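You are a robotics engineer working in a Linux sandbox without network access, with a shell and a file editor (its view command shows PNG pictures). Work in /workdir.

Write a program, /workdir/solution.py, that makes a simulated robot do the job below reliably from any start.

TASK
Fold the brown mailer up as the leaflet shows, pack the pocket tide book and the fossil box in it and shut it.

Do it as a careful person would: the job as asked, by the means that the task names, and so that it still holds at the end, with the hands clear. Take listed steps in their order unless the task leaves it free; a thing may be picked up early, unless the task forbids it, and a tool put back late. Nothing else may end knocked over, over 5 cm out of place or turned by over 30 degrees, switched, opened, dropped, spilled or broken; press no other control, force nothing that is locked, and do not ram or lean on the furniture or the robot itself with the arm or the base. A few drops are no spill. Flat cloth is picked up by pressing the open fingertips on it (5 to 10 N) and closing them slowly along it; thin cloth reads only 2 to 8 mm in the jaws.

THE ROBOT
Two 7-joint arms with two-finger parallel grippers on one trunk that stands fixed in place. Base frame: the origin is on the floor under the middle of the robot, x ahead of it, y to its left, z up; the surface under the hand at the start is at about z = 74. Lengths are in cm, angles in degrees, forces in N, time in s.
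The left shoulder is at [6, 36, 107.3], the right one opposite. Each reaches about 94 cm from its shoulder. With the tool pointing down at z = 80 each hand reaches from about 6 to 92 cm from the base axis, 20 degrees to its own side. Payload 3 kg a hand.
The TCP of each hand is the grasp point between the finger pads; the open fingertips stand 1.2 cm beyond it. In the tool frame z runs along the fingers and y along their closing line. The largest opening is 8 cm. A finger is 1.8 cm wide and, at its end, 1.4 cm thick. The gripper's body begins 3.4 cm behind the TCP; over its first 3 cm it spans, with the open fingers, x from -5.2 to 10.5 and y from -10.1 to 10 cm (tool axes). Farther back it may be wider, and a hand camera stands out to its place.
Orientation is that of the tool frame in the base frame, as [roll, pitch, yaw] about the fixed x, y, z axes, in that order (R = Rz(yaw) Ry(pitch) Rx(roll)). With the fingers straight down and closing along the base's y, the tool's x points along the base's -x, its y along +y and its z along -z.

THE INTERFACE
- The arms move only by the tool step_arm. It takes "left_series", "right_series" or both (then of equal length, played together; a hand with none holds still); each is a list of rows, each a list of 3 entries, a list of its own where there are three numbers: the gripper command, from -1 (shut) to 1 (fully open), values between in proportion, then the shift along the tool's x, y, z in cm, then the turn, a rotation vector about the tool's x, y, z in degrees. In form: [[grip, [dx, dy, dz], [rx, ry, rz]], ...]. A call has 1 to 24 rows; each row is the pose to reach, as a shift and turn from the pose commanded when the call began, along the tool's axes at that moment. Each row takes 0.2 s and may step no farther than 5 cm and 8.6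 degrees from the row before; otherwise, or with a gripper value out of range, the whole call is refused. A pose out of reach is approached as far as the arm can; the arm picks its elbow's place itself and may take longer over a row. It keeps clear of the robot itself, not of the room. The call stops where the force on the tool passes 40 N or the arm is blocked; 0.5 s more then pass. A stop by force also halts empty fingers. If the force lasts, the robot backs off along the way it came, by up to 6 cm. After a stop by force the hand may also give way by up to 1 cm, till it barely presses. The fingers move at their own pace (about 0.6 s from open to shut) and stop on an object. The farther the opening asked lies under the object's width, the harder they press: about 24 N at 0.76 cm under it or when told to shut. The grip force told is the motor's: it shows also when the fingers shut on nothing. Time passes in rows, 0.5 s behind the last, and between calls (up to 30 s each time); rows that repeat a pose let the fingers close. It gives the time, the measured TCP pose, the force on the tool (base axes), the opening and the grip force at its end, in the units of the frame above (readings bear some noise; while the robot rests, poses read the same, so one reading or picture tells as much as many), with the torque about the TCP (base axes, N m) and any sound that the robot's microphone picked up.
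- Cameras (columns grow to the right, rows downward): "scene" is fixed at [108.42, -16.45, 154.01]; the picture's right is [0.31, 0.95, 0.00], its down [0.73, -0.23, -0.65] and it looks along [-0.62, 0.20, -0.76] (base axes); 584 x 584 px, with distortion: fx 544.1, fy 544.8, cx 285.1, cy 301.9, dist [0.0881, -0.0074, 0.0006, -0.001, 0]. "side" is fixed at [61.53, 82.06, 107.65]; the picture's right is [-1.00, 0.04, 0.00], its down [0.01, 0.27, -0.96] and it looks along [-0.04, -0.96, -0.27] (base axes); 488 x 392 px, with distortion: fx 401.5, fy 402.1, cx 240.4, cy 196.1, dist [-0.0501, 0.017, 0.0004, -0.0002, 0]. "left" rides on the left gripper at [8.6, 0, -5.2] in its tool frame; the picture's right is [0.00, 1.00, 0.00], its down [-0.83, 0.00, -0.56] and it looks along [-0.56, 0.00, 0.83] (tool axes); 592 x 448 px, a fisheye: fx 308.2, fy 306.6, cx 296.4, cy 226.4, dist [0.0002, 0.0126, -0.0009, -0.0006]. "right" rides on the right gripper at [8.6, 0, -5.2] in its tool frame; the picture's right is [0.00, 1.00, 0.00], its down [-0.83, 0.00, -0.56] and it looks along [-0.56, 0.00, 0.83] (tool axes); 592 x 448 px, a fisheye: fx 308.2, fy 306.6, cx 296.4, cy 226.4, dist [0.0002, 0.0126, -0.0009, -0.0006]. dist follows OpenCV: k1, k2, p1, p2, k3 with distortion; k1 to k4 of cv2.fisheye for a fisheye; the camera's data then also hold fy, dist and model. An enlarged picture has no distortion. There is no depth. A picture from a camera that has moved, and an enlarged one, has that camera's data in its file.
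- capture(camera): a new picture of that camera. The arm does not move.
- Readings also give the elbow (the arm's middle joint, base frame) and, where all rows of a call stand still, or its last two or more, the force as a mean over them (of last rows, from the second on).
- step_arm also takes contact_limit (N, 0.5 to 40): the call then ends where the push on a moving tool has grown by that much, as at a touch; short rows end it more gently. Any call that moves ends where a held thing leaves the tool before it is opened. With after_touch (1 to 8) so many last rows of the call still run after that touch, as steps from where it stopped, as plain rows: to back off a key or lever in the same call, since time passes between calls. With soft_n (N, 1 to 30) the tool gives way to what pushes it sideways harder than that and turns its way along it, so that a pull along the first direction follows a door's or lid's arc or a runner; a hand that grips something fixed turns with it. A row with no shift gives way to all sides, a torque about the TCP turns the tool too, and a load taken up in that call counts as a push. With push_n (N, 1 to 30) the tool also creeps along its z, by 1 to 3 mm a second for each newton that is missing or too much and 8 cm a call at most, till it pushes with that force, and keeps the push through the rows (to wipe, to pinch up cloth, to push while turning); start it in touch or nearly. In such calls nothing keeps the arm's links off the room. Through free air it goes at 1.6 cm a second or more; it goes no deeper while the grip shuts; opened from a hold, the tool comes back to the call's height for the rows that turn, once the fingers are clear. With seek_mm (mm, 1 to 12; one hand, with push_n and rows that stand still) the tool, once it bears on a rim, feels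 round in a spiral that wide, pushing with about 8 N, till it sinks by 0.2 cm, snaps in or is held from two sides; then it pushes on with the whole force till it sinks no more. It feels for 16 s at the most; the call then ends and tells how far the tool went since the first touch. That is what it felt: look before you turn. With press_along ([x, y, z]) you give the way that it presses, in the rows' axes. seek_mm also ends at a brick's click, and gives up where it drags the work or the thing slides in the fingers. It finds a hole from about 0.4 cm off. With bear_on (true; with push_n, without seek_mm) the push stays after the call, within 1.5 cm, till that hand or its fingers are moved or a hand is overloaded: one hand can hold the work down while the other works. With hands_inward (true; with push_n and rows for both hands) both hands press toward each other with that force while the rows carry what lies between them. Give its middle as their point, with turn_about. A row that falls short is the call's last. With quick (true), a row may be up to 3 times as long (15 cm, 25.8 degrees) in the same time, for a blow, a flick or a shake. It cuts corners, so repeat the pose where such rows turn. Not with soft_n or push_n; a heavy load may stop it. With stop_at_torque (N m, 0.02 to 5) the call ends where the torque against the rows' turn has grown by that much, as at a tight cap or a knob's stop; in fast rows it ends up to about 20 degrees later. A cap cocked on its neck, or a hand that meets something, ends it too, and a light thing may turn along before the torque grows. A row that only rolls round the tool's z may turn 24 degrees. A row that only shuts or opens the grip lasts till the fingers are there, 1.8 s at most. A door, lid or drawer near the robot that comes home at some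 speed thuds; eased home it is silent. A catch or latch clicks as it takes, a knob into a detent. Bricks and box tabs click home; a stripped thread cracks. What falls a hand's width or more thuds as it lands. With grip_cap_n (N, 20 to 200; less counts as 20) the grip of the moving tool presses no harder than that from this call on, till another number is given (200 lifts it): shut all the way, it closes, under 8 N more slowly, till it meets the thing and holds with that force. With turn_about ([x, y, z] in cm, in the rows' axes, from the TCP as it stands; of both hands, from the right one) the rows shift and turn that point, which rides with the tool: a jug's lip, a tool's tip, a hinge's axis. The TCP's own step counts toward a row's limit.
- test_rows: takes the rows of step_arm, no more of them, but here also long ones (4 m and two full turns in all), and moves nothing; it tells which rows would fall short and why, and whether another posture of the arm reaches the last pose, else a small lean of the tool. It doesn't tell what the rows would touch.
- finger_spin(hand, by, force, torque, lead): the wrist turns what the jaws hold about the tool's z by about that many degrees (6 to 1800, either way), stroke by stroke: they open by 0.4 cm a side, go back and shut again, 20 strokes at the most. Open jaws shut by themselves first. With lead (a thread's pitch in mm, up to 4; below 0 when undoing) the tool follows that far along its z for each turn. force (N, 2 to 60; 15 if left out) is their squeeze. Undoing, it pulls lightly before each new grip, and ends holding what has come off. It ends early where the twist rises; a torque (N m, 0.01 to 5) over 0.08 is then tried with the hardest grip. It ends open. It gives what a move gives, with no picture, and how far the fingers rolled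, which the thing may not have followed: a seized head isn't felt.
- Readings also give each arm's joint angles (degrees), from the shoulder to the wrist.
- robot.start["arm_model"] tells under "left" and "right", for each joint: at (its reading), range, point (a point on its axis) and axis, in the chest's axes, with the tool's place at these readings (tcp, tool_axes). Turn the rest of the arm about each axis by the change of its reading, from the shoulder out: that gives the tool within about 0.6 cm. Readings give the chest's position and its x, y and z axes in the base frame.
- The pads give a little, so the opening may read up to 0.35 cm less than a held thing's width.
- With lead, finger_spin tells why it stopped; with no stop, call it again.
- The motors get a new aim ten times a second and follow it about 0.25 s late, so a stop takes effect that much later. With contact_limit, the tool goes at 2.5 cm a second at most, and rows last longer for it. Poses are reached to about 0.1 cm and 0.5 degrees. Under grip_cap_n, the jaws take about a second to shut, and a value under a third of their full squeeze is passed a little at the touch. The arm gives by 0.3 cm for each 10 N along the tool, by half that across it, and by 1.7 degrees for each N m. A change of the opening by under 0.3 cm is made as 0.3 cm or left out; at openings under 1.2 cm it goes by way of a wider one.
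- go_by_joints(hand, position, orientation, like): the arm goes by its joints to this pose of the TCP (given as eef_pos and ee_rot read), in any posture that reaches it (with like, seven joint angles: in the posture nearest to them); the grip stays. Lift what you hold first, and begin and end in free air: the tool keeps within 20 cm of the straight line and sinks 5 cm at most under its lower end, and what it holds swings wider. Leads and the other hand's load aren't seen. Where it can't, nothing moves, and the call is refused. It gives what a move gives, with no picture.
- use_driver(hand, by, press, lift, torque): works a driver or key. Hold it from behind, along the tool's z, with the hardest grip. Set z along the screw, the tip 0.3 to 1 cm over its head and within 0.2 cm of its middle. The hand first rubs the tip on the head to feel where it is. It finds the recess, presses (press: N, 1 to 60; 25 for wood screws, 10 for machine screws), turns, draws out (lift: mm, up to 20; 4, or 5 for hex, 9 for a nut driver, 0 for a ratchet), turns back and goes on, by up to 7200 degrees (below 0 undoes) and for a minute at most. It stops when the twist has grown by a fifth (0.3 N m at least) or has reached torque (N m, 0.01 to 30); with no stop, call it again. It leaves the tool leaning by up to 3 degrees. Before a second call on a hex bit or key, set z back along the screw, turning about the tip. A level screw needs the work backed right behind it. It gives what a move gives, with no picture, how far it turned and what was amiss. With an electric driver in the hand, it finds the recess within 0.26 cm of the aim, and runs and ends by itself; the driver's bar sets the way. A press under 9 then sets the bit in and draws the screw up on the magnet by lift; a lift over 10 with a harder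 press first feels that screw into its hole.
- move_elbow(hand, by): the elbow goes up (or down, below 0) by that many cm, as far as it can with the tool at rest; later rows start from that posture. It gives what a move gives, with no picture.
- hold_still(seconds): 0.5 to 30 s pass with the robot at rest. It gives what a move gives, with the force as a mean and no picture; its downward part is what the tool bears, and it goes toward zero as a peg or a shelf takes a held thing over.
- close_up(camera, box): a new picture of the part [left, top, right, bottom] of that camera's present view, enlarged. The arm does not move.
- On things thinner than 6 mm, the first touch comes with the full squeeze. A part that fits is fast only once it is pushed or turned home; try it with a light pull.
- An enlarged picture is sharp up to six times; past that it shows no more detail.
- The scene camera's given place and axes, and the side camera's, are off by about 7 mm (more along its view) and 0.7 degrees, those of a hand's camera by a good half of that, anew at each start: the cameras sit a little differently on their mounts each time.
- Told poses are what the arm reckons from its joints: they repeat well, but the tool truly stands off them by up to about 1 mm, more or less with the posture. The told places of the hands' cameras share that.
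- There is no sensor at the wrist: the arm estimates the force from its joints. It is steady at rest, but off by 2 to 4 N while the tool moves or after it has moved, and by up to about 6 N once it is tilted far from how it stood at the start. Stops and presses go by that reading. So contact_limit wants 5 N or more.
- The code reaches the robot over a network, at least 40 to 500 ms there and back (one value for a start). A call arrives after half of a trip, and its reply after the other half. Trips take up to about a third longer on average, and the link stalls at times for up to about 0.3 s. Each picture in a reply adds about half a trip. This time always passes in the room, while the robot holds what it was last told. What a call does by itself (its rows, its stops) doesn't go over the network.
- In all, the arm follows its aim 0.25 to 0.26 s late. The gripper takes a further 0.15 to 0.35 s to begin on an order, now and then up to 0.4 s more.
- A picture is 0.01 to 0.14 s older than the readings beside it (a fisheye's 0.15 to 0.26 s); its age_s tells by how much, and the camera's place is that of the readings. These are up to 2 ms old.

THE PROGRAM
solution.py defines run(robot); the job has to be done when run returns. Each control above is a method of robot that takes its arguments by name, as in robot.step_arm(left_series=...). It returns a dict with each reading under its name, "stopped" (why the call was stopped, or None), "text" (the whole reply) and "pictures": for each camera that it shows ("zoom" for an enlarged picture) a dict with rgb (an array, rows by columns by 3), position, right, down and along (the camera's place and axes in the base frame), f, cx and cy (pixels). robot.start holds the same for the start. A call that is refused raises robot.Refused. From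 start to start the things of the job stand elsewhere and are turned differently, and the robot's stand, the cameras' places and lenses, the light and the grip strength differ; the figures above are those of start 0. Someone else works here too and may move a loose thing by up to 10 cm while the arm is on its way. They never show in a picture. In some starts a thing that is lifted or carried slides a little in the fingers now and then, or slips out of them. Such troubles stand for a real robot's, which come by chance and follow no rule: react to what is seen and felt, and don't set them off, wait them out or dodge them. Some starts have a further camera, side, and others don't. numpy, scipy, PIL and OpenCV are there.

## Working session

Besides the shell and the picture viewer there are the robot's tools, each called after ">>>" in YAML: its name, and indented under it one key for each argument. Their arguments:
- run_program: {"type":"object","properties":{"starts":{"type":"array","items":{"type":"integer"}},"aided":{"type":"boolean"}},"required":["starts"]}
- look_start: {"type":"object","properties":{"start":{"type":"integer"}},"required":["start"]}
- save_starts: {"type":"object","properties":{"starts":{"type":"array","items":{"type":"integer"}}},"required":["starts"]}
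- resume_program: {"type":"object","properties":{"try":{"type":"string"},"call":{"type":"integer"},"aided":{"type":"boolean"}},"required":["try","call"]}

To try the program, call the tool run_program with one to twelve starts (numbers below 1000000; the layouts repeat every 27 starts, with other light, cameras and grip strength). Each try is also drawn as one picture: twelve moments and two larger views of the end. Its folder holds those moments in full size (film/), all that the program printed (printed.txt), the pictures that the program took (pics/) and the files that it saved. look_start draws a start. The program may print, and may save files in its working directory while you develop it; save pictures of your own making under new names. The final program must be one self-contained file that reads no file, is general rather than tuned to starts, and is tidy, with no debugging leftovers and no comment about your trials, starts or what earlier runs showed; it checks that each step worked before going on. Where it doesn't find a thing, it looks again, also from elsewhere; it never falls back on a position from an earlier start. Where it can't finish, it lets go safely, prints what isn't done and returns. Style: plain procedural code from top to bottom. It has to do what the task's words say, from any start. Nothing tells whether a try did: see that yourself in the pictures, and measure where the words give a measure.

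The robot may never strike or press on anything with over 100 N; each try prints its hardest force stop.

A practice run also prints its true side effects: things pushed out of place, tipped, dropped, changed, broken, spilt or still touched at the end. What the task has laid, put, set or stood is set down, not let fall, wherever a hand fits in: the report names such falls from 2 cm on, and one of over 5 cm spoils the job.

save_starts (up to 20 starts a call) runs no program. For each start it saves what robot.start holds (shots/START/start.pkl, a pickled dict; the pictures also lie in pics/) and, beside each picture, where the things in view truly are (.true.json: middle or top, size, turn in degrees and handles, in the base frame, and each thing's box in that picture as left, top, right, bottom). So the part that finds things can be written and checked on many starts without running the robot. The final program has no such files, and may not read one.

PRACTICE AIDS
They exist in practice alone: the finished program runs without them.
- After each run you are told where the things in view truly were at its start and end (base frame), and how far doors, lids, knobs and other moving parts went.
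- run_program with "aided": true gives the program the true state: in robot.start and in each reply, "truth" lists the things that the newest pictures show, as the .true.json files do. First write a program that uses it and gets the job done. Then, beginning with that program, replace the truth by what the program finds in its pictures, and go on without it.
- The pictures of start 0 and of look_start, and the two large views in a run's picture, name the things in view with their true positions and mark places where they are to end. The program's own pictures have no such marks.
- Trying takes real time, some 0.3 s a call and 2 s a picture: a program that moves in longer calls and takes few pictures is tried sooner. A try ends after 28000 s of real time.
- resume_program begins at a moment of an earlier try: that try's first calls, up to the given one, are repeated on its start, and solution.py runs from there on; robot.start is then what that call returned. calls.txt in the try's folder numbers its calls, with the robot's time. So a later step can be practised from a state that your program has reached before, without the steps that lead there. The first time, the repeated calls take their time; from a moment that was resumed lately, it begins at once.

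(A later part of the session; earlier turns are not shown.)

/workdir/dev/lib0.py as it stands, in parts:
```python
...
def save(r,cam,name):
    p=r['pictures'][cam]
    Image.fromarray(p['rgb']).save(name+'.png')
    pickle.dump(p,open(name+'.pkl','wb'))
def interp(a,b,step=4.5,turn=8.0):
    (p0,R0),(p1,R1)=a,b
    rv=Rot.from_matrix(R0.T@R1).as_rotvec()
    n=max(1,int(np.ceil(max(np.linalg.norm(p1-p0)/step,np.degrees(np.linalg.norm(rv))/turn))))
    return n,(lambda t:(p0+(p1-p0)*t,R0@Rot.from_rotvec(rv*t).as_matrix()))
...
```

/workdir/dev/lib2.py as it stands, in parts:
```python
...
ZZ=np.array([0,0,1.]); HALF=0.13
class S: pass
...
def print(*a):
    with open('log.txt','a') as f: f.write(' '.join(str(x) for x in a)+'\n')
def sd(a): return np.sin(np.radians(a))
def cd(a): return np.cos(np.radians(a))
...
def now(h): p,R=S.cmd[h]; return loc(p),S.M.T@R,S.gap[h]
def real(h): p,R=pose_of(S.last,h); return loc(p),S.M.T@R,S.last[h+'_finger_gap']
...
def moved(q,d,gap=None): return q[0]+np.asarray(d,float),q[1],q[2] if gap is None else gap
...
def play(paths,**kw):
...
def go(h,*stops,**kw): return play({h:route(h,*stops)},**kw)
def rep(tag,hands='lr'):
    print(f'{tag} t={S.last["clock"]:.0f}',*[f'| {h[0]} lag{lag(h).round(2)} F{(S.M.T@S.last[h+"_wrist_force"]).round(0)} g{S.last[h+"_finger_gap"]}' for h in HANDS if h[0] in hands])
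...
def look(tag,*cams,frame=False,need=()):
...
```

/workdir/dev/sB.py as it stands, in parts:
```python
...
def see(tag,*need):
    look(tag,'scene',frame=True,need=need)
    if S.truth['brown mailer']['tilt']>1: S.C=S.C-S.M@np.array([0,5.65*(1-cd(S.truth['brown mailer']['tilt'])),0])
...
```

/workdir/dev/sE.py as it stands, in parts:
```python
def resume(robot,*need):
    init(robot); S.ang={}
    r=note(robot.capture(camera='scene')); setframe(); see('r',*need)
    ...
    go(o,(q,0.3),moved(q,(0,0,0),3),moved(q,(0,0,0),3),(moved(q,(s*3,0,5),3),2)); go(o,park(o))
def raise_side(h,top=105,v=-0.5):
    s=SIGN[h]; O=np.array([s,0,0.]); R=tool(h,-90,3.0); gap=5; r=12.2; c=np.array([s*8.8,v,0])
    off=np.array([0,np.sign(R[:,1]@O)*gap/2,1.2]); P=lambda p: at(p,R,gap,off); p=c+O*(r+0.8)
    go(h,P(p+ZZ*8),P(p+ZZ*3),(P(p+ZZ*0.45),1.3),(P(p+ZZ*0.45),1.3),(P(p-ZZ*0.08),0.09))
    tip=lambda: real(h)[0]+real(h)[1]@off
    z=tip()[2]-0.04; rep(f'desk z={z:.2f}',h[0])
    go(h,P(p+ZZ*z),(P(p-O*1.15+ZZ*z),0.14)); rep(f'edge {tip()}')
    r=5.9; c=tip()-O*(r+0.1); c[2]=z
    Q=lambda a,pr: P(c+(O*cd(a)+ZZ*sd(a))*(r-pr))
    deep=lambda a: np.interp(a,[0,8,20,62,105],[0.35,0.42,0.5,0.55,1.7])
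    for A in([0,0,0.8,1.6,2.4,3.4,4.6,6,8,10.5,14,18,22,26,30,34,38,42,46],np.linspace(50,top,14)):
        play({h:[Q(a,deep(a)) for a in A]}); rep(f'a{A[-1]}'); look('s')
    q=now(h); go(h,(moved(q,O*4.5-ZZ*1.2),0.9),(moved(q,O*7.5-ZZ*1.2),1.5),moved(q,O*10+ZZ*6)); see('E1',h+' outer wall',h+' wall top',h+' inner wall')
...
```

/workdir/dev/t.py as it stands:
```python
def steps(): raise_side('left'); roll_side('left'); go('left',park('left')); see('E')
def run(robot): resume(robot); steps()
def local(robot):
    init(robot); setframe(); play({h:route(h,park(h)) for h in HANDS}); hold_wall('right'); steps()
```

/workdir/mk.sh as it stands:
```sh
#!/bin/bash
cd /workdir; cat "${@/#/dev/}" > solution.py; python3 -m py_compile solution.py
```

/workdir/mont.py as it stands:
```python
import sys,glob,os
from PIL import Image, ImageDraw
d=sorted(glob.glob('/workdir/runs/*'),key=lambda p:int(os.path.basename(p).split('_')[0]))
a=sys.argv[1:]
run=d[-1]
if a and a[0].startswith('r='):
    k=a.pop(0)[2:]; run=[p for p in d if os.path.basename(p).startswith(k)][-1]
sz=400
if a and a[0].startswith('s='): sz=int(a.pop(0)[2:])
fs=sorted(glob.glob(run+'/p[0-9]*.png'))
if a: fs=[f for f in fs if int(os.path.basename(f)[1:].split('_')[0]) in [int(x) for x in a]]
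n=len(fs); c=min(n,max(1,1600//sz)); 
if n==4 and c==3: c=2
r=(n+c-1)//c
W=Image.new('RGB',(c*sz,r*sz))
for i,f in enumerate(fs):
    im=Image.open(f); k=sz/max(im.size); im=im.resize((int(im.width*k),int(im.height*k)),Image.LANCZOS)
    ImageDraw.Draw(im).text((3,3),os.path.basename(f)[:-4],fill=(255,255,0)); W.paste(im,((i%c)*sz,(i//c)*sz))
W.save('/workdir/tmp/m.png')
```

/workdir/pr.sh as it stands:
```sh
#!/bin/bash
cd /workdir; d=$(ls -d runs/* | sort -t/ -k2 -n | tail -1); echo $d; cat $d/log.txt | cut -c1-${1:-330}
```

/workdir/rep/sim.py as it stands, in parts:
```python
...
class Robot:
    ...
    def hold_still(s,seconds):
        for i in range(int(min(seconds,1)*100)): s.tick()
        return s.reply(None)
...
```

>>> resume_program:
  try: "034_start0"
  call: 166
  aided: true

```text
start 0: the program ran to its end; ended at 397 s after 33 calls; force stops 0; side effects: mailer front is still touched; picture: runs/037_start0/film.png
truly, at the start (base frame, cm): brown mailer middle [49.6, 3.9, 74.1], turned -98.0 degrees; pocket tide book middle [64.6, 28.4, 75.6], turned 113.0 degrees; brown mailer inside top [50.0, 3.8, 74.3], turned -98.0 degrees; fossil box middle [55.1, -28.9, 75.6], turned -147.0 degrees; brown mailer left inner wall middle [52.2, 22.0, 74.1], turned to 0.0 degrees (shut 90.0, open 0.0); brown mailer left wall top middle [51.7, 18.8, 74.1], turned to 0.0 degrees (shut 90.0, open 0.0); brown mailer left outer wall middle [51.3, 15.5, 74.1], turned to -0.0 degrees (shut 90.0, open 0.0); brown mailer left back ear middle [59.5, 13.5, 74.1], turned to 0.0 degrees (shut 90.0, open 0.0); loan board middle [64.6, 28.4, 74.4], turned 29.0 degrees; brown mailer left front ear middle [42.8, 15.9, 74.1], turned to -0.0 degrees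 (shut 90.0, open 0.0); brown mailer left lid wing middle [67.9, 11.1, 74.1], turned to 0.0 degrees (shut 90.0, open 0.0); brown mailer right back ear middle [56.4, -8.2, 74.1], turned to 0.0 degrees (shut 90.0, open 0.0); brown mailer back wall middle [58.1, 2.6, 74.1], turned to -0.0 degrees (shut 90.0, open 0.0); brown mailer right lid wing middle [65.1, -8.4, 74.1], turned to 0.0 degrees (shut 90.0, open 0.0); brown mailer right inner wall middle [46.9, -14.3, 74.1], turned to 0.0 degrees (shut 90.0, open 0.0); brown mailer right wall top middle [47.4, -11.1, 74.1], turned to 0.0 degrees (shut 90.0, open 0.0)
truly, at the end (base frame, cm): brown mailer middle [50.1, 3.9, 74.1], turned -100.0 degrees; pocket tide book middle [64.6, 28.4, 75.6], turned 113.0 degrees; brown mailer inside top [50.5, 3.8, 74.3], turned -100.0 degrees; fossil box middle [55.1, -28.9, 75.6], turned -147.0 degrees; brown mailer right front ear middle [45.6, -3.9, 77.0], turned to 91.7 degrees (shut 90.0, open 0.0); brown mailer front wall middle [44.6, 4.8, 77.1], turned to 90.0 degrees (shut 90.0, open 0.0); brown mailer right outer wall middle [48.1, -7.8, 74.2], turned to 0.1 degrees (shut 90.0, open 0.0); brown mailer right back ear middle [52.4, -5.1, 77.4], turned to 92.2 degrees (shut 90.0, open 0.0); brown mailer right wall top middle [47.5, -11.0, 74.2], turned to -0.4 degrees (shut 90.0, open 0.0); brown mailer back wall middle [56.3, 2.8, 77.1], turned to 77.9 degrees (shut 90.0, open 0.0); brown mailer right inner wall middle [47.0, -14.2, 74.2], turned to 0.4 degrees (shut 90.0, open 0.0); brown mailer left front ear middle [48.5, 12.7, 77.0], turned to 90.8 degrees (shut 90.0, open 0.0); brown mailer left inner wall middle [53.1, 20.8, 76.5], turned to 52.2 degrees (shut 90.0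, open 0.0); brown mailer left lid wing middle [59.7, 12.2, 85.4], turned to 0.0 degrees (shut 90.0, open 0.0); brown mailer right lid wing middle [56.3, -7.2, 85.4], turned to 0.0 degrees (shut 90.0, open 0.0); brown mailer lid middle [57.9, 2.5, 85.3], turned to 1.2 degrees (shut 90.0, open 0.0)
truly, parts that move: brown mailer left inner wall turns from 90 (shut) to 0 (open) degrees: 0 at the start, 0 to 101.3 on the way, 52.2 at the end; brown mailer left wall top turns from 90 (shut) to 0 (open) degrees: 0 at the start, -0.3 to 10.7 on the way, 0.3 at the end; brown mailer left outer wall turns from 90 (shut) to 0 (open) degrees: -0 at the start, -0 to 0.6 on the way, 0 at the end; brown mailer left back ear turns from 90 (shut) to 0 (open) degrees: 0 at the start, 0 to 89.8 on the way, 89.8 at the end; brown mailer left front ear turns from 90 (shut) to 0 (open) degrees: -0 at the start, -0 to 99.1 on the way, 90.8 at the end; brown mailer left lid wing turns from 90 (shut) to 0 (open) degrees: 0 at the start, 0 to 0 on the way, 0 at the end; brown mailer right back ear turns from 90 (shut) to 0 (open) degrees: 0 at the start, 0 to 92.2 on the way, 92.2 at the end; brown mailer back wall turns from 90 (shut) to 0 (open) degrees: -0 at the start, -0 to 78.1 on the way, 77.9 at the end
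```

```bash
cd /workdir && ./pr.sh 200
```

```text
runs/037_start0
  [0 r] M[0.  0.  0.1] y-100.0 t0 b=78 f=90 LbE=90 LfE=92 RbE=92 RfE=92 ?
desk z=0.04 t=349 | l lag[0.1  0.03 0.15] F[ 0. -2.  1.] g5.0
edge [-20.92  -0.49   0.1 ] t=352 | l lag[-0.27  0.01  0.06] F[-8.  0. -1.] g5.14 | r lag[ 0.05  0.03 -0.01] F[ 5. -4. 13.] g0.28
a46 t=356 | l lag[-0.43  0.07  0.27] F[-11.  -2.   5.] g5.21 | r lag[ 0.19  0.05 -0.05] F[ 8. -4. 13.] g0.28
  [1 s] M[0.2  0.03 0.1 ] y-100.0 t0 b=78 f=90 LbE=90 LfE=92 Li=36 Ltop=10 RbE=92 RfE=92
a105.0 t=361 | l lag[0.03 0.   0.2 ] F[-1.  0.  3.] g5.04 | r lag[ 0.18  0.1  -0.05] F[ 7. -2. 11.] g0.28
  [2 s] M[0.2  0.03 0.2 ] y-100.0 t0 b=78 f=91 LbE=90 LfE=99 Li=101 Ltop=9 RbE=92 RfE=92
  [3 E1] M[0.2  0.03 0.2 ] y-100.0 t0 b=78 f=90 LfE=73 Li=52 RbE=92 RfE=92 ?
edge [-18.78  -0.4    4.67]
up t=370 | l lag[ 0.11 -0.03 -0.01] F[-0. -0. -2.] g1.5 | r lag[ 0.1   0.06 -0.08] F[ 6. -1. 10.] g0.28
  [4 up] M[0.  0.  0.1] y-100.0 t0 b=78 f=90 LbE=90 LfE=73 Li=52 RbE=92 RfE=92
up t=373 | l lag[0.08 0.   0.04] F[ 1. -1. -0.] g1.5 | r lag[ 0.1   0.06 -0.08] F[ 6. -1. 12.] g0.28
  [5 up] M[0.  0.  0.1] y-100.0 t0 b=78 f=90 LbE=90 LfE=73 Li=52 RbE=92 RfE=92
up t=376 | l lag[0.02 0.02 0.04] F[-0. -1. -1.] g1.5 | r lag[ 0.1   0.06 -0.08] F[ 6. -0. 11.] g0.28
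  [6 up] M[0.  0.  0.1] y-100.0 t0 b=78 f=90 LbE=90 LfE=73 Li=52 RbE=92 RfE=92
[-6.74 -0.4   9.83] [-8.06 -0.4  10.24]
(10, 10.6) t=379 | l lag[ 0.07 -0.04  0.04] F[ 1. -1. -2.] g6.47 | r lag[ 0.09  0.07 -0.09] F[ 5. -1. 11.] g0.28
  [7 over] M[0.  0.  0.1] y-100.0 t0 b=78 f=90 LbE=90 LfE=73 Li=52 RbE=92 RfE=92
(-20, 10.4) t=382 | l lag[ 0.08 -0.04  0.04] F[ 1. -1. -1.] g6.05 | r lag[ 0.09  0.07 -0.09] F[ 5. -1. 11.] g0.28
  [8 over] M[0.  0.  0.2] y-100.0 t0 b=78 f=90 LbE=90 LfE=73 Li=52 RbE=92 RfE=92
(-25, 9.3) t=384 | l lag[ 0.02 -0.03  0.06] F[ 0. -1.  0.] g4.87 | r lag[ 0.09  0.07 -0.09] F[ 6. -1. 11.] g0.28
  [9 over] M[-0.1  -0.02  0.1 ] y-100.0 t0 b=78 f=90 LbE=90 LfE=84 Li=52 RbE=92 RfE=92
(-55, 9.1) t=386 | l lag[ 0.07 -0.03  0.06] F[ 0. -1. -0.] g3.33 | r lag[ 0.09  0.07 -0.1 ] F[ 5. -0. 10.] g0.28
  [10 over] M[-0.1  -0.02  0.1 ] y-100.0 t0 b=78 f=90 LbE=90 LfE=90 Li=52 RbE=92 RfE=92
(-75, 9.1) t=388 | l lag[0.04 0.03 0.06] F[-0. -1.  0.] g2.03 | r lag[ 0.08  0.06 -0.1 ] F[ 5. -1. 11.] g0.28
  [11 over] M[-0.1  -0.02  0.2 ] y-100.0 t0 b=78 f=90 LbE=90 LfE=91 Li=52 RbE=92 RfE=92
shut t=390 | l lag[-0.03  0.    0.04] F[-2. -2.  2.] g0.28 | r lag[ 0.08  0.07 -0.11] F[ 5. -0. 10.] g0.28
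  [12 shut] M[-0.1  -0.02  0.2 ] y-100.0 t0 b=78 f=90 LbE=90 LfE=90 Li=52 RbE=92 RfE=92
  [13 rolled] M[-0.1  -0.02  0.1 ] y-100.0 t0 f=90 LbE=90 LfE=91 Li=52 RbE=92 RfE=92
  [14 E] M[-0.1  -0.02  0.1 ] y-100.0 t0 b=78 f=90 LfE=91 Li=52 RbE=92 RfE=92 ?
```

```bash
cd /workdir && python3 - <<'E'
import glob
from PIL import Image
fs=sorted(glob.glob('runs/037_start0/p[0-9]*.png'))[2:7]
W=Image.new('RGB',(5*320,320))
for i,f in enumerate(fs): W.paste(Image.open(f).crop((290,200,490,400)).resize((320,320),Image.LANCZOS),(i*320,0))
W.save('tmp/m.png')
E
sed -n '/^def roll_side/,$p' dev/sE.py | head -12
```

```text
def roll_side(h,v=-0.4):
    s=SIGN[h]; a0=S.ang[h+' outer wall']; name=h+' inner wall'; inner=finger(h,-90,(-s,0))
    Q,t=panel_frame(name,S.ang); e=t+Q@[s*21,v,0]; print('edge',e); assert e[2]>2
    def B(p,lean,g=1.5): R=tool(h,-90,lean); return at(p,R,g,(0,inner[0]*(g/2+1.4),1.2))
    p=e*[1,1,0]+ZZ*max(0.9,e[2]-2.2); a0=np.degrees(np.arctan2(p[2],s*p[0]-8.8)); r0=np.hypot(p[2],s*p[0]-8.8)
    rows=[B((s*(8.8+r*cd(a)),v,r*sd(a)),np.interp(a,[50,110],[20,0])) for a in np.linspace(a0,116,22) for r in [np.interp(a,[a0,a0+25],[r0,9.6])]]
    q=rows[0]; go(h,moved(q,(s*2.5,0,5)),(moved(q,(s*2,0,0)),1.5),(q,0.6))
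    for k in(rows[:8],rows[8:15],rows[15:]): play({h:k}); rep('up'); look('up')
    R=tool(h,-90); rows=[]
    T=lambda a,outer,r=4.0: (lambda u: at((s*(u+outer)/2,v,5.98+r*sd(a)),R,outer-u))(8.1-r*cd(a))
    print(now(h)[0],T(50,10.6)[0])
    for k in ([(40,10.6),(25,10.6),(10,10.6)],[(0,10.6),(-10,10.6),(-20,10.4)],[(-25,9.3)],[(-35,9.2),(-45,9.1),(-55,9.1)],[(-65,9.1),(-75,9.1)]):
```

View /workdir/tmp/m.png

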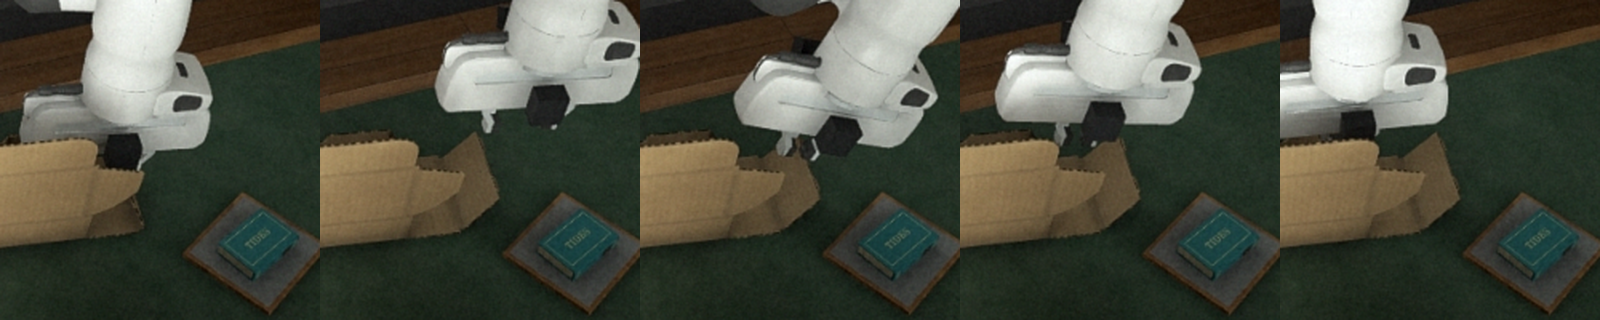

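```bash
cd /workdir && python3 - <<'E'
s=open('dev/sE.py').read()
i=s.index("    r=5.9; c=tip()"); j=s.index('def roll_side')
s=s[:i]+'''    r=5.7; c=tip()-O*(r+0.1); c[2]=z
    Q=lambda a,pr: P(c+(O*cd(a)+ZZ*sd(a))*(r-pr))
    deep=lambda a: np.interp(a,[0,8,50,85],[0.35,0.42,0.42,0.6])
    for A in([0,0,0.8,1.6,2.4,3.4,4.6,6,8,10.5,14,18,22,26,30,34,38,42,46],np.linspace(50,top,9)):
        play({h:[Q(a,deep(a)) for a in A]}); rep(f'a{A[-1]}'); look('s')
    play({h:[Q(a,0.5-max(0,60-a)/20) for a in np.linspace(top,40,7)]})
    q=now(h); go(h,(moved(q,ZZ*3),1.5),moved(q,O*5+ZZ*5)); see('E1',h+' outer wall',h+' wall top',h+' inner wall')
'''+s[j:]
s=s.replace("def raise_side(h,top=105","def raise_side(h,top=85")
s=s.replace("max(0.9,e[2]-2.2)","max(1.6,e[2]-2.2)").replace("np.interp(a,[a0,a0+25],[r0,9.6])","np.interp(a,[a0,26,95,116],[r0,8.2,8.3,8.5])").replace("np.linspace(a0,116,22)","np.r_[np.linspace(a0,26,5),np.linspace(31,116,17)]")
s=s.replace("[(40,10.6),(25,10.6),(10,10.6)]","[(20,8.5),(20,10.6),(20,10.6),(10,10.6)]")
open('dev/sE.py','w').write(s)
E
./mk.sh lib2.py sB.py sE.py t.py;  python3 rep/go.py "fn='local'" "view=dict(az=262,el=18,half=14,centre=(-8,0,7))" "pre=dict(front_wall=82,back_wall=80,left_front_ear=91,left_back_ear=91,right_front_ear=91,right_back_ear=91)" | cut -c1-120
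```

```text
held t=8 | r lag[ 0.   -0.02  0.55] F[-0. -1. 15.] g0.26
desk z=0.03 t=13 | l lag[0.01 0.   0.14] F[0. 0. 4.] g5.0
  !! HIT near left_body~left back ear 0.4, near left_body~left front ear 0.5
edge [-20.89  -0.47   0.08] t=15 | l lag[-0.24  0.03  0.04] F[-7.  1.  1.] g5.11 | r lag[ 0.05 -0.02  0.42] F[ 1. -1. 12
  !! HIT near left_body~left front ear 0.5, near left_body~left back ear 0.4
a46 t=20 | l lag[-0.37  0.03  0.16] F[-10.   1.   5.] g5.16 | r lag[ 0.34 -0.05  0.35] F[10. -1. 10.] g0.26
  [0 s] M[ 0.41 -0.32  0.13] y-98.3 t0 b=73 f=90 LbE=91 LfE=91 Li=20 Ltop=20 RbE=91 RfE=91
a85.0 t=22 | l lag[-0.24  0.01  0.71] F[-7.  0. 20.] g5.1 | r lag[ 0.32 -0.04  0.32] F[ 9. -1.  9.] g0.25
  [1 s] M[ 0.42 -0.31  0.13] y-98.3 t0 b=73 f=90 LbE=91 LfE=91 Li=66 Ltop=13 RbE=91 RfE=91
  [2 E1] M[ 0.15 -0.33  0.13] y-98.0 t0 b=73 f=90 LbE=91 LfE=91 Li=32 Ltop=6 RbE=91 RfE=91 ?
edge [-19.88  -0.4    3.58]

sim 25s real 8s peak 21NTraceback (most recent call last):
  File "/workdir/rep/go.py", line 12, in <module>
    try: getattr(m,fn)(r)
         ~~~~~~~~~~~~~^^^
  File "/workdir/solution.py", line 272, in local
    init(robot); setframe(); play({h:route(h,park(h)) for h in HANDS}); hold_wall('right'); steps()
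                                                                                            ~~~~~^^
  File "/workdir/solution.py", line 269, in steps
    def steps(): raise_side('left'); roll_side('left'); go('left',park('left')); see('E')
                                     ~~~~~~~~~^^^^^^^^
  File "/workdir/solution.py", line 260, in roll_side
    q=rows[0]; go(h,moved(q,(s*2.5,0,5)),(moved(q,(s*2,0,0)),1.5),(q,0.6))
               ~~^^^^^^^^^^^^^^^^^^^^^^^^^^^^^^^^^^^^^^^^^^^^^^^^^^^^^^^^^
  File "/workdir/solution.py", line 87, in go
    def go(h,*stops,**kw): return play({h:route(h,*stops)},**kw)
                                  ~~~~^^^^^^^^^^^^^^^^^^^^^^^^^^
  File "/workdir/solution.py", line 70, in play
    for a,b in zip(z,z[1:]): assert b>-1.3 and (b>0.15 or a-b<0.3), f'{h} into desk {a} {b}'
                                    ^^^^^^^^^^^^^^^^^^^^^^^^^^^^^^
AssertionError: left into desk 1.379313383699625 0.12931338369962497
```

```bash
cd /workdir && sed -i 's/def B(p,lean,g=1.5)/def B(p,lean,g=0.4)/; s/np.interp(a,\[50,110\],\[20,0\])/np.interp(a,[10,30,60,110],[14,20,20,0])/' dev/sE.py && ./mk.sh lib2.py sB.py sE.py t.py;  python3 rep/go.py "fn='local'" "view=dict(az=262,el=18,half=14,centre=(-8,0,7))" "pre=dict(front_wall=82,back_wall=80,left_front_ear=91,left_back_ear=91,right_front_ear=91,right_back_ear=91)" | cut -c1-120 | tail -n +12
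```

```text
up t=30 | l lag[-0.11  0.02 -0.02] F[-3.  1. -1.] g0.35 | r lag[ 0.06 -0.04  0.24] F[ 2. -1.  7.] g0.26
  [3 up] M[0.02 0.   0.13] y-98.1 t0 b=73 f=90 LbE=91 LfE=91 Li=58 Lo=15 Ltop=18 RbE=91 RfE=91
up t=32 | l lag[-0.11  0.01  0.06] F[-3.  0.  2.] g0.36 | r lag[ 0.08 -0.04  0.23] F[ 2. -1.  6.] g0.26
  [4 up] M[0.03 0.   0.13] y-98.1 t0 b=73 f=90 LbE=91 LfE=91 Li=58 Lo=52 Ltop=18 RbE=91 RfE=91
up t=34 | l lag[-0.06 -0.    0.08] F[-2. -0.  2.] g0.37 | r lag[ 0.07 -0.05  0.22] F[ 2. -1.  6.] g0.26
  [5 up] M[0.03 0.   0.13] y-98.1 t0 b=73 f=90 LbE=91 LfE=91 Li=55 Lo=91 Ltop=17 RbE=91 RfE=91
[-6.67 -0.4   8.84] [-8.06 -0.4  10.24]
(10, 10.6) t=35 | l lag[-0.04 -0.01  0.12] F[-1. -0.  3.] g6.43 | r lag[ 0.06 -0.04  0.21] F[ 2. -1.  6.] g0.26
  [6 over] M[0.03 0.   0.13] y-98.0 t0 b=73 f=90 LbE=91 LfE=90 Li=64 Lo=92 Ltop=24 RbE=91 RfE=91
(-20, 10.4) t=36 | l lag[-0.02 -0.    0.17] F[-0. -0.  5.] g6.05 | r lag[ 0.06 -0.04  0.2 ] F[ 2. -1.  6.] g0.26
  [7 over] M[0.03 0.   0.13] y-98.0 t0 b=73 f=90 LbE=92 LfE=90 Li=64 Lo=91 Ltop=50 RbE=91 RfE=91
  !! HIT near left_body~right_block 0.6
(-25, 9.3) t=37 | l lag[ 0.01 -0.    0.15] F[ 0. -0.  4.] g4.83 | r lag[ 0.05 -0.04  0.2 ] F[ 2. -1.  5.] g0.26
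  [8 over] M[0.03 0.   0.13] y-98.0 t0 b=73 f=90 LbE=91 LfE=90 Li=63 Lo=89 Ltop=57 RbE=91 RfE=91
  !! HIT near left_body~right_block 0.6
(-55, 9.1) t=38 | l lag[ 0.01 -0.01  0.2 ] F[ 0. -0.  5.] g3.38 | r lag[ 0.04 -0.04  0.19] F[ 1. -1.  5.] g0.26
  [9 over] M[0.01 0.   0.13] y-98.0 t0 b=73 f=90 LbE=88 LfE=90 Li=79 Lo=88 Ltop=67 RbE=91 RfE=91
  !! HIT near left_body~left wall top 0.5, near left_body~left inner wall 0.5
(-75, 9.1) t=40 | l lag[ 0.06 -0.01  0.16] F[ 2. -0.  4.] g2.15 | r lag[ 0.01 -0.02  0.18] F[ 0. -1.  5.] g0.26
  [10 over] M[-0.03  0.01  0.13] y-97.9 t0 b=73 f=90 LbE=88 LfE=90 Li=99 Lo=88 Ltop=65 RbE=91 RfE=91
  !! HIT near left_body~left wall top 0.3, near left_body~left inner wall 0.4, near left_body~left outer wall 0.5 left c
shut t=41 | l lag[ 0.03 -0.    0.04] F[ 1. -0.  1.] g1.1 | r lag[-0.12 -0.03  0.24] F[-3. -1.  7.] g0.26
  [11 shut] M[-0.05  0.    0.18] y-97.9 t0 b=75 f=90 LbE=90 LfE=88 Li=98 Lo=89 Ltop=80 RbE=90 RfE=90
  !! HIT near left_body~left outer wall 0.5, near left_body~left wall top 0.3, near left_body~left inner wall 0.4
  [12 rolled] M[0.05 0.03 0.13] y-98.0 t0 b=78 f=90 LbE=89 LfE=88 Li=89 Lo=89 Ltop=86 RbE=90 RfE=90
  [13 E] M[0.08 0.02 0.13] y-98.0 t0 b=80 f=90 LbE=89 LfE=88 Li=90 Lo=89 Ltop=89 RbE=90 RfE=90 ?

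sim 45s real 18s peak 21N
```

>>> resume_program:
  try: "034_start0"
  call: 166
  aided: true

```text
start 0: the program ran to its end; ended at 398 s after 34 calls; force stops 0; side effects: mailer front is still touched; picture: runs/038_start0/film.png
truly, at the start (base frame, cm): brown mailer middle [49.6, 3.9, 74.1], turned -98.0 degrees; pocket tide book middle [64.6, 28.4, 75.6], turned 113.0 degrees; brown mailer inside top [50.0, 3.8, 74.3], turned -98.0 degrees; fossil box middle [55.1, -28.9, 75.6], turned -147.0 degrees; brown mailer left inner wall middle [52.2, 22.0, 74.1], turned to 0.0 degrees (shut 90.0, open 0.0); brown mailer left wall top middle [51.7, 18.8, 74.1], turned to 0.0 degrees (shut 90.0, open 0.0); brown mailer left outer wall middle [51.3, 15.5, 74.1], turned to -0.0 degrees (shut 90.0, open 0.0); brown mailer left back ear middle [59.5, 13.5, 74.1], turned to 0.0 degrees (shut 90.0, open 0.0); loan board middle [64.6, 28.4, 74.4], turned 29.0 degrees; brown mailer left front ear middle [42.8, 15.9, 74.1], turned to -0.0 degrees (shut 90.0, open 0.0); brown mailer left lid wing middle [67.9, 11.1, 74.1], turned to 0.0 degrees (shut 90.0, open 0.0); brown mailer right back ear middle [56.4, -8.2, 74.1], turned to 0.0 degrees (shut 90.0, open 0.0); brown mailer back wall middle [58.1, 2.6, 74.1], turned to -0.0 degrees (shut 90.0, open 0.0); brown mailer right lid wing middle [65.1, -8.4, 74.1], turned to 0.0 degrees (shut 90.0, open 0.0); brown mailer right inner wall middle [46.9, -14.3, 74.1], turned to 0.0 degrees (shut 90.0, open 0.0); brown mailer right wall top middle [47.4, -11.1, 74.1], turned to 0.0 degrees (shut 90.0, open 0.0)
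truly, at the end (base frame, cm): brown mailer middle [50.2, 4.0, 74.1], turned -100.0 degrees; pocket tide book middle [64.6, 28.4, 75.6], turned 113.0 degrees; brown mailer inside top [50.6, 3.9, 74.3], turned -100.0 degrees; fossil box middle [55.1, -28.9, 75.6], turned -147.0 degrees; brown mailer right front ear middle [45.6, -3.7, 77.0], turned to 91.7 degrees (shut 90.0, open 0.0); brown mailer front wall middle [44.6, 5.0, 77.1], turned to 89.8 degrees (shut 90.0, open 0.0); brown mailer right outer wall middle [48.1, -7.6, 74.2], turned to 0.1 degrees (shut 90.0, open 0.0); brown mailer right back ear middle [52.4, -4.9, 77.4], turned to 92.2 degrees (shut 90.0, open 0.0); brown mailer right wall top middle [47.6, -10.9, 74.2], turned to -0.4 degrees (shut 90.0, open 0.0); brown mailer back wall middle [56.2, 3.0, 77.1], turned to 79.9 degrees (shut 90.0, open 0.0); brown mailer right inner wall middle [47.0, -14.0, 74.2], turned to 0.4 degrees (shut 90.0, open 0.0); brown mailer left front ear middle [48.5, 12.9, 77.0], turned to 90.0 degrees (shut 90.0, open 0.0); brown mailer left wall top middle [52.3, 16.4, 79.1], turned to 24.7 degrees (shut 90.0, open 0.0); brown mailer left lid wing middle [59.3, 12.4, 85.5], turned to 0.0 degrees (shut 90.0, open 0.0); brown mailer right lid wing middle [55.9, -7.0, 85.5], turned to 0.0 degrees (shut 90.0, open 0.0); brown mailer left inner wall middle [51.9, 14.0, 80.9], turned to 72.5 degrees (shut 90.0, open 0.0)
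truly, parts that move: brown mailer left inner wall turns from 90 (shut) to 0 (open) degrees: 0 at the start, 0 to 128.2 on the way, 72.5 at the end; brown mailer left wall top turns from 90 (shut) to 0 (open) degrees: 0 at the start, -0.3 to 49 on the way, 24.7 at the end; brown mailer left outer wall turns from 90 (shut) to 0 (open) degrees: -0 at the start, -0 to 90.5 on the way, 51.7 at the end; brown mailer left back ear turns from 90 (shut) to 0 (open) degrees: 0 at the start, 0 to 90.3 on the way, 87.9 at the end; brown mailer left front ear turns from 90 (shut) to 0 (open) degrees: -0 at the start, -0 to 92.5 on the way, 90 at the end; brown mailer left lid wing turns from 90 (shut) to 0 (open) degrees: 0 at the start, 0 to 0 on the way, 0 at the end; brown mailer right back ear turns from 90 (shut) to 0 (open) degrees: 0 at the start, 0 to 92.2 on the way, 92.2 at the end; brown mailer back wall turns from 90 (shut) to 0 (open) degrees: -0 at the start, -0 to 79.9 on the way, 79.9 at the end
```

```bash
cd /workdir && ./pr.sh 200
```

```text
runs/038_start0
  [0 r] M[0.  0.  0.1] y-100.0 t0 b=78 f=90 LbE=90 LfE=92 RbE=92 RfE=92 ?
desk z=0.04 t=349 | l lag[0.11 0.04 0.15] F[-0. -0.  1.] g5.0
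edge [-20.93  -0.47   0.07] t=352 | l lag[-0.27  0.03  0.03] F[-9.  1.  0.] g5.18 | r lag[ 0.03  0.02 -0.01] F[ 5. -4. 14.] g0.28
a46 t=356 | l lag[-0.33  0.07  0.32] F[-11.  -1.   6.] g5.25 | r lag[ 0.19  0.06 -0.04] F[ 7. -3. 13.] g0.28
  [1 s] M[0.2  0.03 0.2 ] y-100.0 t0 b=78 f=90 LbE=90 LfE=92 Li=34 Ltop=10 RbE=92 RfE=92
a85.0 t=360 | l lag[-0.    0.08  0.64] F[-3. -2. 12.] g5.04 | r lag[ 0.18  0.06 -0.05] F[ 6. -3. 13.] g0.28
  [2 s] M[0.2  0.03 0.1 ] y-100.0 t0 b=78 f=90 LbE=90 LfE=92 Li=87 RbE=92 RfE=92
  [3 E1] M[0.2  0.03 0.2 ] y-100.0 t0 b=78 f=90 LfE=92 Li=44 RbE=92 RfE=92 ?
edge [-19.5   -0.4    3.96]
up t=370 | l lag[ 0.06  0.02 -0.01] F[-2. -0. -2.] g0.32 | r lag[ 0.14  0.08 -0.06] F[ 5. -2. 12.] g0.28
  [4 up] M[0.  0.  0.2] y-100.0 t0 b=78 f=90 LbE=90 LfE=92 Li=73 Lo=16 Ltop=8 RbE=92 RfE=92
up t=373 | l lag[0.08 0.   0.06] F[-2. -1. -0.] g0.32 | r lag[ 0.13  0.07 -0.07] F[ 3. -3. 12.] g0.28
  [5 up] M[0.  0.  0.1] y-100.0 t0 b=78 f=90 LbE=90 LfE=92 Li=74 Lo=53 Ltop=8 RbE=92 RfE=92
up t=376 | l lag[0.04 0.   0.03] F[-0. -1.  0.] g0.32 | r lag[ 0.13  0.06 -0.07] F[ 4. -2. 12.] g0.28
  [6 up] M[0.  0.  0.1] y-100.0 t0 b=78 f=90 LbE=90 LfE=92 Li=72 Lo=88 Ltop=8 RbE=92 RfE=92
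[-6.67 -0.4   8.84] [-8.06 -0.4  10.24]
(10, 10.6) t=378 | l lag[0.07 0.03 0.06] F[1. 0. 0.] g6.4 | r lag[ 0.12  0.07 -0.07] F[ 4. -3. 13.] g0.28
  [7 over] M[0.  0.  0.1] y-100.0 t0 b=78 f=90 LbE=90 LfE=92 Li=82 Lo=90 Ltop=9 RbE=92 RfE=92
(-20, 10.4) t=381 | l lag[ 0.11 -0.02  0.06] F[ 1. -0.  2.] g6.02 | r lag[ 0.12  0.07 -0.07] F[ 4. -2. 12.] g0.28
  [8 over] M[0.  0.  0.1] y-100.0 t0 b=78 f=90 LbE=90 LfE=92 Li=105 Lo=90 Ltop=11 RbE=92 RfE=92
(-25, 9.3) t=382 | l lag[ 0.08 -0.04  0.01] F[ 1. -0.  1.] g4.83 | r lag[ 0.12  0.07 -0.08] F[ 4. -2. 12.] g0.28
  [9 over] M[0.  0.  0.1] y-100.0 t0 b=78 f=90 LbE=90 LfE=92 Li=111 Lo=88 Ltop=10 RbE=92 RfE=92
(-55, 9.1) t=385 | l lag[0.14 0.01 0.11] F[ 2. -1.  2.] g3.33 | r lag[ 0.14  0.07 -0.08] F[ 5. -3. 12.] g0.28
  [10 over] M[-0.02  0.1   0.1 ] y-100.0 t0 b=78 f=90 LbE=90 LfE=92 Li=128 Lo=90 Ltop=16 RbE=92 RfE=92
(-75, 9.1) t=387 | l lag[0.19 0.02 0.24] F[ 3. -2.  4.] g2.42 | r lag[ 0.02  0.08 -0.09] F[ 2. -2. 10.] g0.28
  [11 over] M[-0.12  0.08  0.1 ] y-100.0 t0 b=78 f=90 LbE=90 LfE=92 Li=125 Lo=90 Ltop=33 RbE=92 RfE=92
shut t=390 | l lag[-0.08 -0.02  0.13] F[-0. -2.  2.] g1.33 | r lag[-0.09  0.06 -0.09] F[-0. -2. 11.] g0.28
  [12 shut] M[-0.21  0.06  0.1 ] y-100.0 t0 b=80 f=90 LbE=90 LfE=90 Li=124 Lo=90 Ltop=49 RbE=92 RfE=92
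  [13 rolled] M[-0.21  0.06  0.2 ] y-100.0 t0 f=90 LbE=88 LfE=90 Li=72 Lo=52 Ltop=25 RbE=92 RfE=92
  [14 E] M[-0.21  0.06  0.1 ] y-100.0 t0 b=80 f=90 LfE=90 Li=72 Ltop=25 RbE=92 RfE=92 ?
```

```bash
cd /workdir && tail -8 runs/038_start0/calls.txt | tr '\n' ';'; cat > dev/t.py <<'E'
def run(robot):
    resume(robot); h='left'; S.gap[h]=0; S.gap['right']=0
    r=robot.hold_still(seconds=2); print(r['text'][-300:]); S.last=r; rep('wait'); look('w')
    for i in range(5):
        go(h,(moved(now(h),-ZZ*0.2),0.1)); rep(f'down{i}'); look('d')
    look('c',h)
    go(h,moved(now(h),(0,0,0),3),moved(now(h),(0,0,0),3),(moved(now(h),(0,0,7),3),2)); look('rolled','scene',h)
E
./mk.sh lib2.py sB.py sE.py t.py
```

```text
193 387.2 s step_arm;194 387.5 s capture;195 390.3 s step_arm;196 390.6 s capture;197 393.8 s step_arm;198 394.0 s capture;199 397.6 s step_arm;200 397.9 s capture;
```

>>> resume_program:
  try: "038_start0"
  call: 196
  aided: true

```text
start 0: the program ran to its end; ended at 410 s after 18 calls; force stops 0; side effects: mailer front is still touched; picture: runs/039_start0/film.png
truly, at the start (base frame, cm): brown mailer middle [49.6, 3.9, 74.1], turned -98.0 degrees; pocket tide book middle [64.6, 28.4, 75.6], turned 113.0 degrees; brown mailer inside top [50.0, 3.8, 74.3], turned -98.0 degrees; fossil box middle [55.1, -28.9, 75.6], turned -147.0 degrees; brown mailer left inner wall middle [52.2, 22.0, 74.1], turned to 0.0 degrees (shut 90.0, open 0.0); brown mailer left wall top middle [51.7, 18.8, 74.1], turned to 0.0 degrees (shut 90.0, open 0.0); brown mailer left outer wall middle [51.3, 15.5, 74.1], turned to -0.0 degrees (shut 90.0, open 0.0); brown mailer left back ear middle [59.5, 13.5, 74.1], turned to 0.0 degrees (shut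 90.0, open 0.0); loan board middle [64.6, 28.4, 74.4], turned 29.0 degrees; brown mailer left front ear middle [42.8, 15.9, 74.1], turned to -0.0 degrees (shut 90.0, open 0.0); brown mailer left lid wing middle [67.9, 11.1, 74.1], turned to 0.0 degrees (shut 90.0, open 0.0); brown mailer right back ear middle [56.4, -8.2, 74.1], turned to 0.0 degrees (shut 90.0, open 0.0); brown mailer back wall middle [58.1, 2.6, 74.1], turned to -0.0 degrees (shut 90.0, open 0.0); brown mailer right lid wing middle [65.1, -8.4, 74.1], turned to 0.0 degrees (shut 90.0, open 0.0); brown mailer right inner wall middle [46.9, -14.3, 74.1], turned to 0.0 degrees (shut 90.0, open 0.0); brown mailer right wall top middle [47.4, -11.1, 74.1], turned to 0.0 degrees (shut 90.0, open 0.0)
truly, at the end (base frame, cm): brown mailer middle [50.2, 4.0, 74.2], turned -100.0 degrees; pocket tide book middle [64.6, 28.4, 75.6], turned 113.0 degrees; brown mailer inside top [50.5, 3.9, 74.3], turned -100.0 degrees; fossil box middle [55.1, -28.9, 75.6], turned -147.0 degrees; brown mailer left inner wall middle [51.8, 13.6, 80.5], turned to 72.6 degrees (shut 90.0, open 0.0); brown mailer right front ear middle [45.6, -3.8, 77.0], turned to 91.7 degrees (shut 90.0, open 0.0); brown mailer front wall middle [44.6, 4.9, 77.1], turned to 89.8 degrees (shut 90.0, open 0.0); brown mailer left wall top middle [52.3, 16.3, 79.1], turned to 34.3 degrees (shut 90.0, open 0.0); brown mailer left front ear middle [48.5, 12.9, 77.0], turned to 89.8 degrees (shut 90.0, open 0.0); brown mailer left back ear middle [55.2, 11.8, 77.3], turned to 87.8 degrees (shut 90.0, open 0.0); brown mailer left outer wall middle [52.0, 14.5, 76.5], turned to 51.9 degrees (shut 90.0, open 0.0); brown mailer left lid wing middle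 [59.2, 12.4, 85.5], turned to 0.0 degrees (shut 90.0, open 0.0); brown mailer right outer wall middle [48.1, -7.7, 74.2], turned to 0.1 degrees (shut 90.0, open 0.0); brown mailer right back ear middle [52.3, -4.9, 77.3], turned to 92.2 degrees (shut 90.0, open 0.0); brown mailer lid middle [57.5, 2.7, 85.4], turned to 1.1 degrees (shut 90.0, open 0.0); brown mailer right wall top middle [47.6, -10.9, 74.2], turned to -0.4 degrees (shut 90.0, open 0.0)
truly, parts that move: brown mailer left inner wall turns from 90 (shut) to 0 (open) degrees: 0 at the start, 0 to 128.2 on the way, 72.6 at the end; brown mailer left wall top turns from 90 (shut) to 0 (open) degrees: 0 at the start, -0.3 to 60.6 on the way, 34.3 at the end; brown mailer left outer wall turns from 90 (shut) to 0 (open) degrees: -0 at the start, -0 to 90.5 on the way, 51.9 at the end; brown mailer left back ear turns from 90 (shut) to 0 (open) degrees: 0 at the start, 0 to 90.3 on the way, 87.8 at the end; brown mailer left front ear turns from 90 (shut) to 0 (open) degrees: -0 at the start, -0 to 92.5 on the way, 89.8 at the end; brown mailer left lid wing turns from 90 (shut) to 0 (open) degrees: 0 at the start, 0 to 0 on the way, 0 at the end; brown mailer right back ear turns from 90 (shut) to 0 (open) degrees: 0 at the start, 0 to 92.2 on the way, 92.2 at the end; brown mailer back wall turns from 90 (shut) to 0 (open) degrees: -0 at the start, -0 to 81.6 on the way, 81.6 at the end
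```

```bash
cd /workdir && ./pr.sh 200; python3 mont.py s=530 7 9
```

```text
runs/039_start0
  [0 r] M[0.  0.  0.2] y-100.0 t0 b=80 f=90 LbE=90 LfE=90 Li=124 Lo=90 Ltop=52 RbE=92 RfE=92 ?
ight_moment: [-0.16, -0.14, -0.37]
right_finger_gap: 0.28
right_grasp_force: 23.7
right_joint angles: [62.3, 28.1, -17.3, 132.0, 107.8, 25.2, -134.5]
right_elbow: [18.3, -17.79, 131.5]
chest position: [-0.03, 0.01, 107.29]
chest axes: [[1.0, 0.0, 0.0002], [0.0, 1.0, -0.0001], [-0.0002, 0.0001, 1.0]]
wait t=395 | l lag[-0.1   0.07  0.01] F[-5. -0.  1.] g0.91 | r lag[ 0.05 -0.   -0.01] F[ 1. -2. 10.] g0.28
  [1 w] M[0.  0.  0.1] y-100.0 t0 b=81 f=90 LbE=90 LfE=90 Li=122 Lo=90 Ltop=58 RbE=92 RfE=92
down0 t=397 | l lag[-0.09  0.07  0.2 ] F[-5. -3.  6.] g0.91 | r lag[ 0.09  0.01 -0.04] F[ 1. -2. 10.] g0.28
  [2 d] M[0.  0.  0.1] y-100.0 t0 b=81 f=90 LbE=90 LfE=90 Li=121 Lo=90 Ltop=59 RbE=92 RfE=92
down1 t=399 | l lag[-0.09  0.07  0.4 ] F[-6. -4. 11.] g0.91 | r lag[ 0.09  0.01 -0.05] F[ 1. -2. 10.] g0.28
  [3 d] M[0.  0.  0.1] y-100.0 t0 b=81 f=90 LbE=90 LfE=90 Li=120 Lo=90 Ltop=59 RbE=92 RfE=92
down2 t=401 | l lag[-0.08  0.08  0.59] F[-7. -7. 17.] g0.91 | r lag[ 0.09  0.01 -0.06] F[ 1. -1.  9.] g0.28
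  [4 d] M[0.  0.  0.1] y-100.0 t0 b=81 f=90 LbE=90 LfE=90 Li=120 Lo=90 Ltop=60 RbE=92 RfE=92
down3 t=403 | l lag[-0.09  0.09  0.72] F[-7. -8. 20.] g0.91 | r lag[ 0.09  0.01 -0.06] F[ 1. -1.  9.] g0.28
  [5 d] M[0.  0.  0.1] y-100.0 t0 b=82 f=90 LbE=90 LfE=90 Li=119 Lo=90 Ltop=60 RbE=92 RfE=92
down4 t=405 | l lag[-0.09  0.14  0.76] F[-8. -7. 20.] g0.91 | r lag[ 0.1  -0.   -0.07] F[ 1. -1.  9.] g0.28
  [6 d] M[0.  0.  0.1] y-100.0 t0 b=82 f=90 LbE=90 LfE=90 Li=119 Lo=90 Ltop=61 RbE=92 RfE=92
  [7 c] M[0.1  0.02 0.1 ] y-100.0 t0 b=82 f=90 LbE=90 LfE=90 Li=119 Lo=90 Ltop=61 RbE=92 RfE=92
  [9 rolled] M[0.  0.  0.1] y-100.0 t0 f=90 LbE=88 LfE=90 Li=73 Lo=52 Ltop=34 RbE=92 RfE=92
```

View /workdir/tmp/m.png

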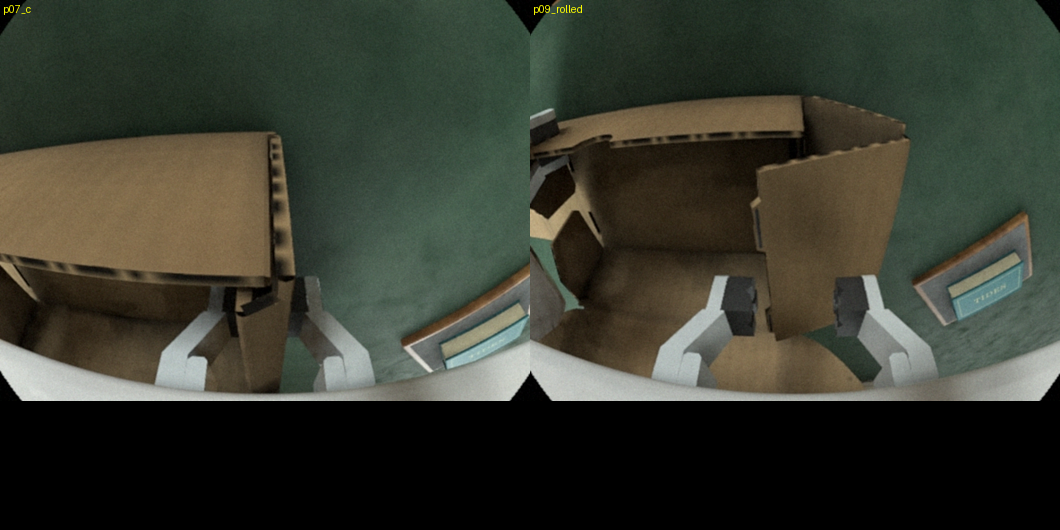

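```bash
cd /workdir && cat > dev/t.py <<'E'
def run(robot):
    resume(robot); h='left'; S.gap['right']=0
    q=moved(now(h),(0,0,0),1.5); go(h,q,q,q); rep('loose'); look('w')
    for i in range(5):
        go(h,(moved(now(h),-ZZ*0.25),0.1)); rep(f'down{i} z={real(h)[0][2]-1.2:.2f}'); look('d')
    q=moved(now(h),(0,0,0),0); go(h,q,q,q,q,q,q); rep('shut'); look('c',h)
    go(h,moved(now(h),(0,0,0),3),moved(now(h),(0,0,0),3),(moved(now(h),(0,0,7),3),2)); look('rolled',h)
E
./mk.sh lib2.py sB.py sE.py t.py
```

```text
(no output)
```

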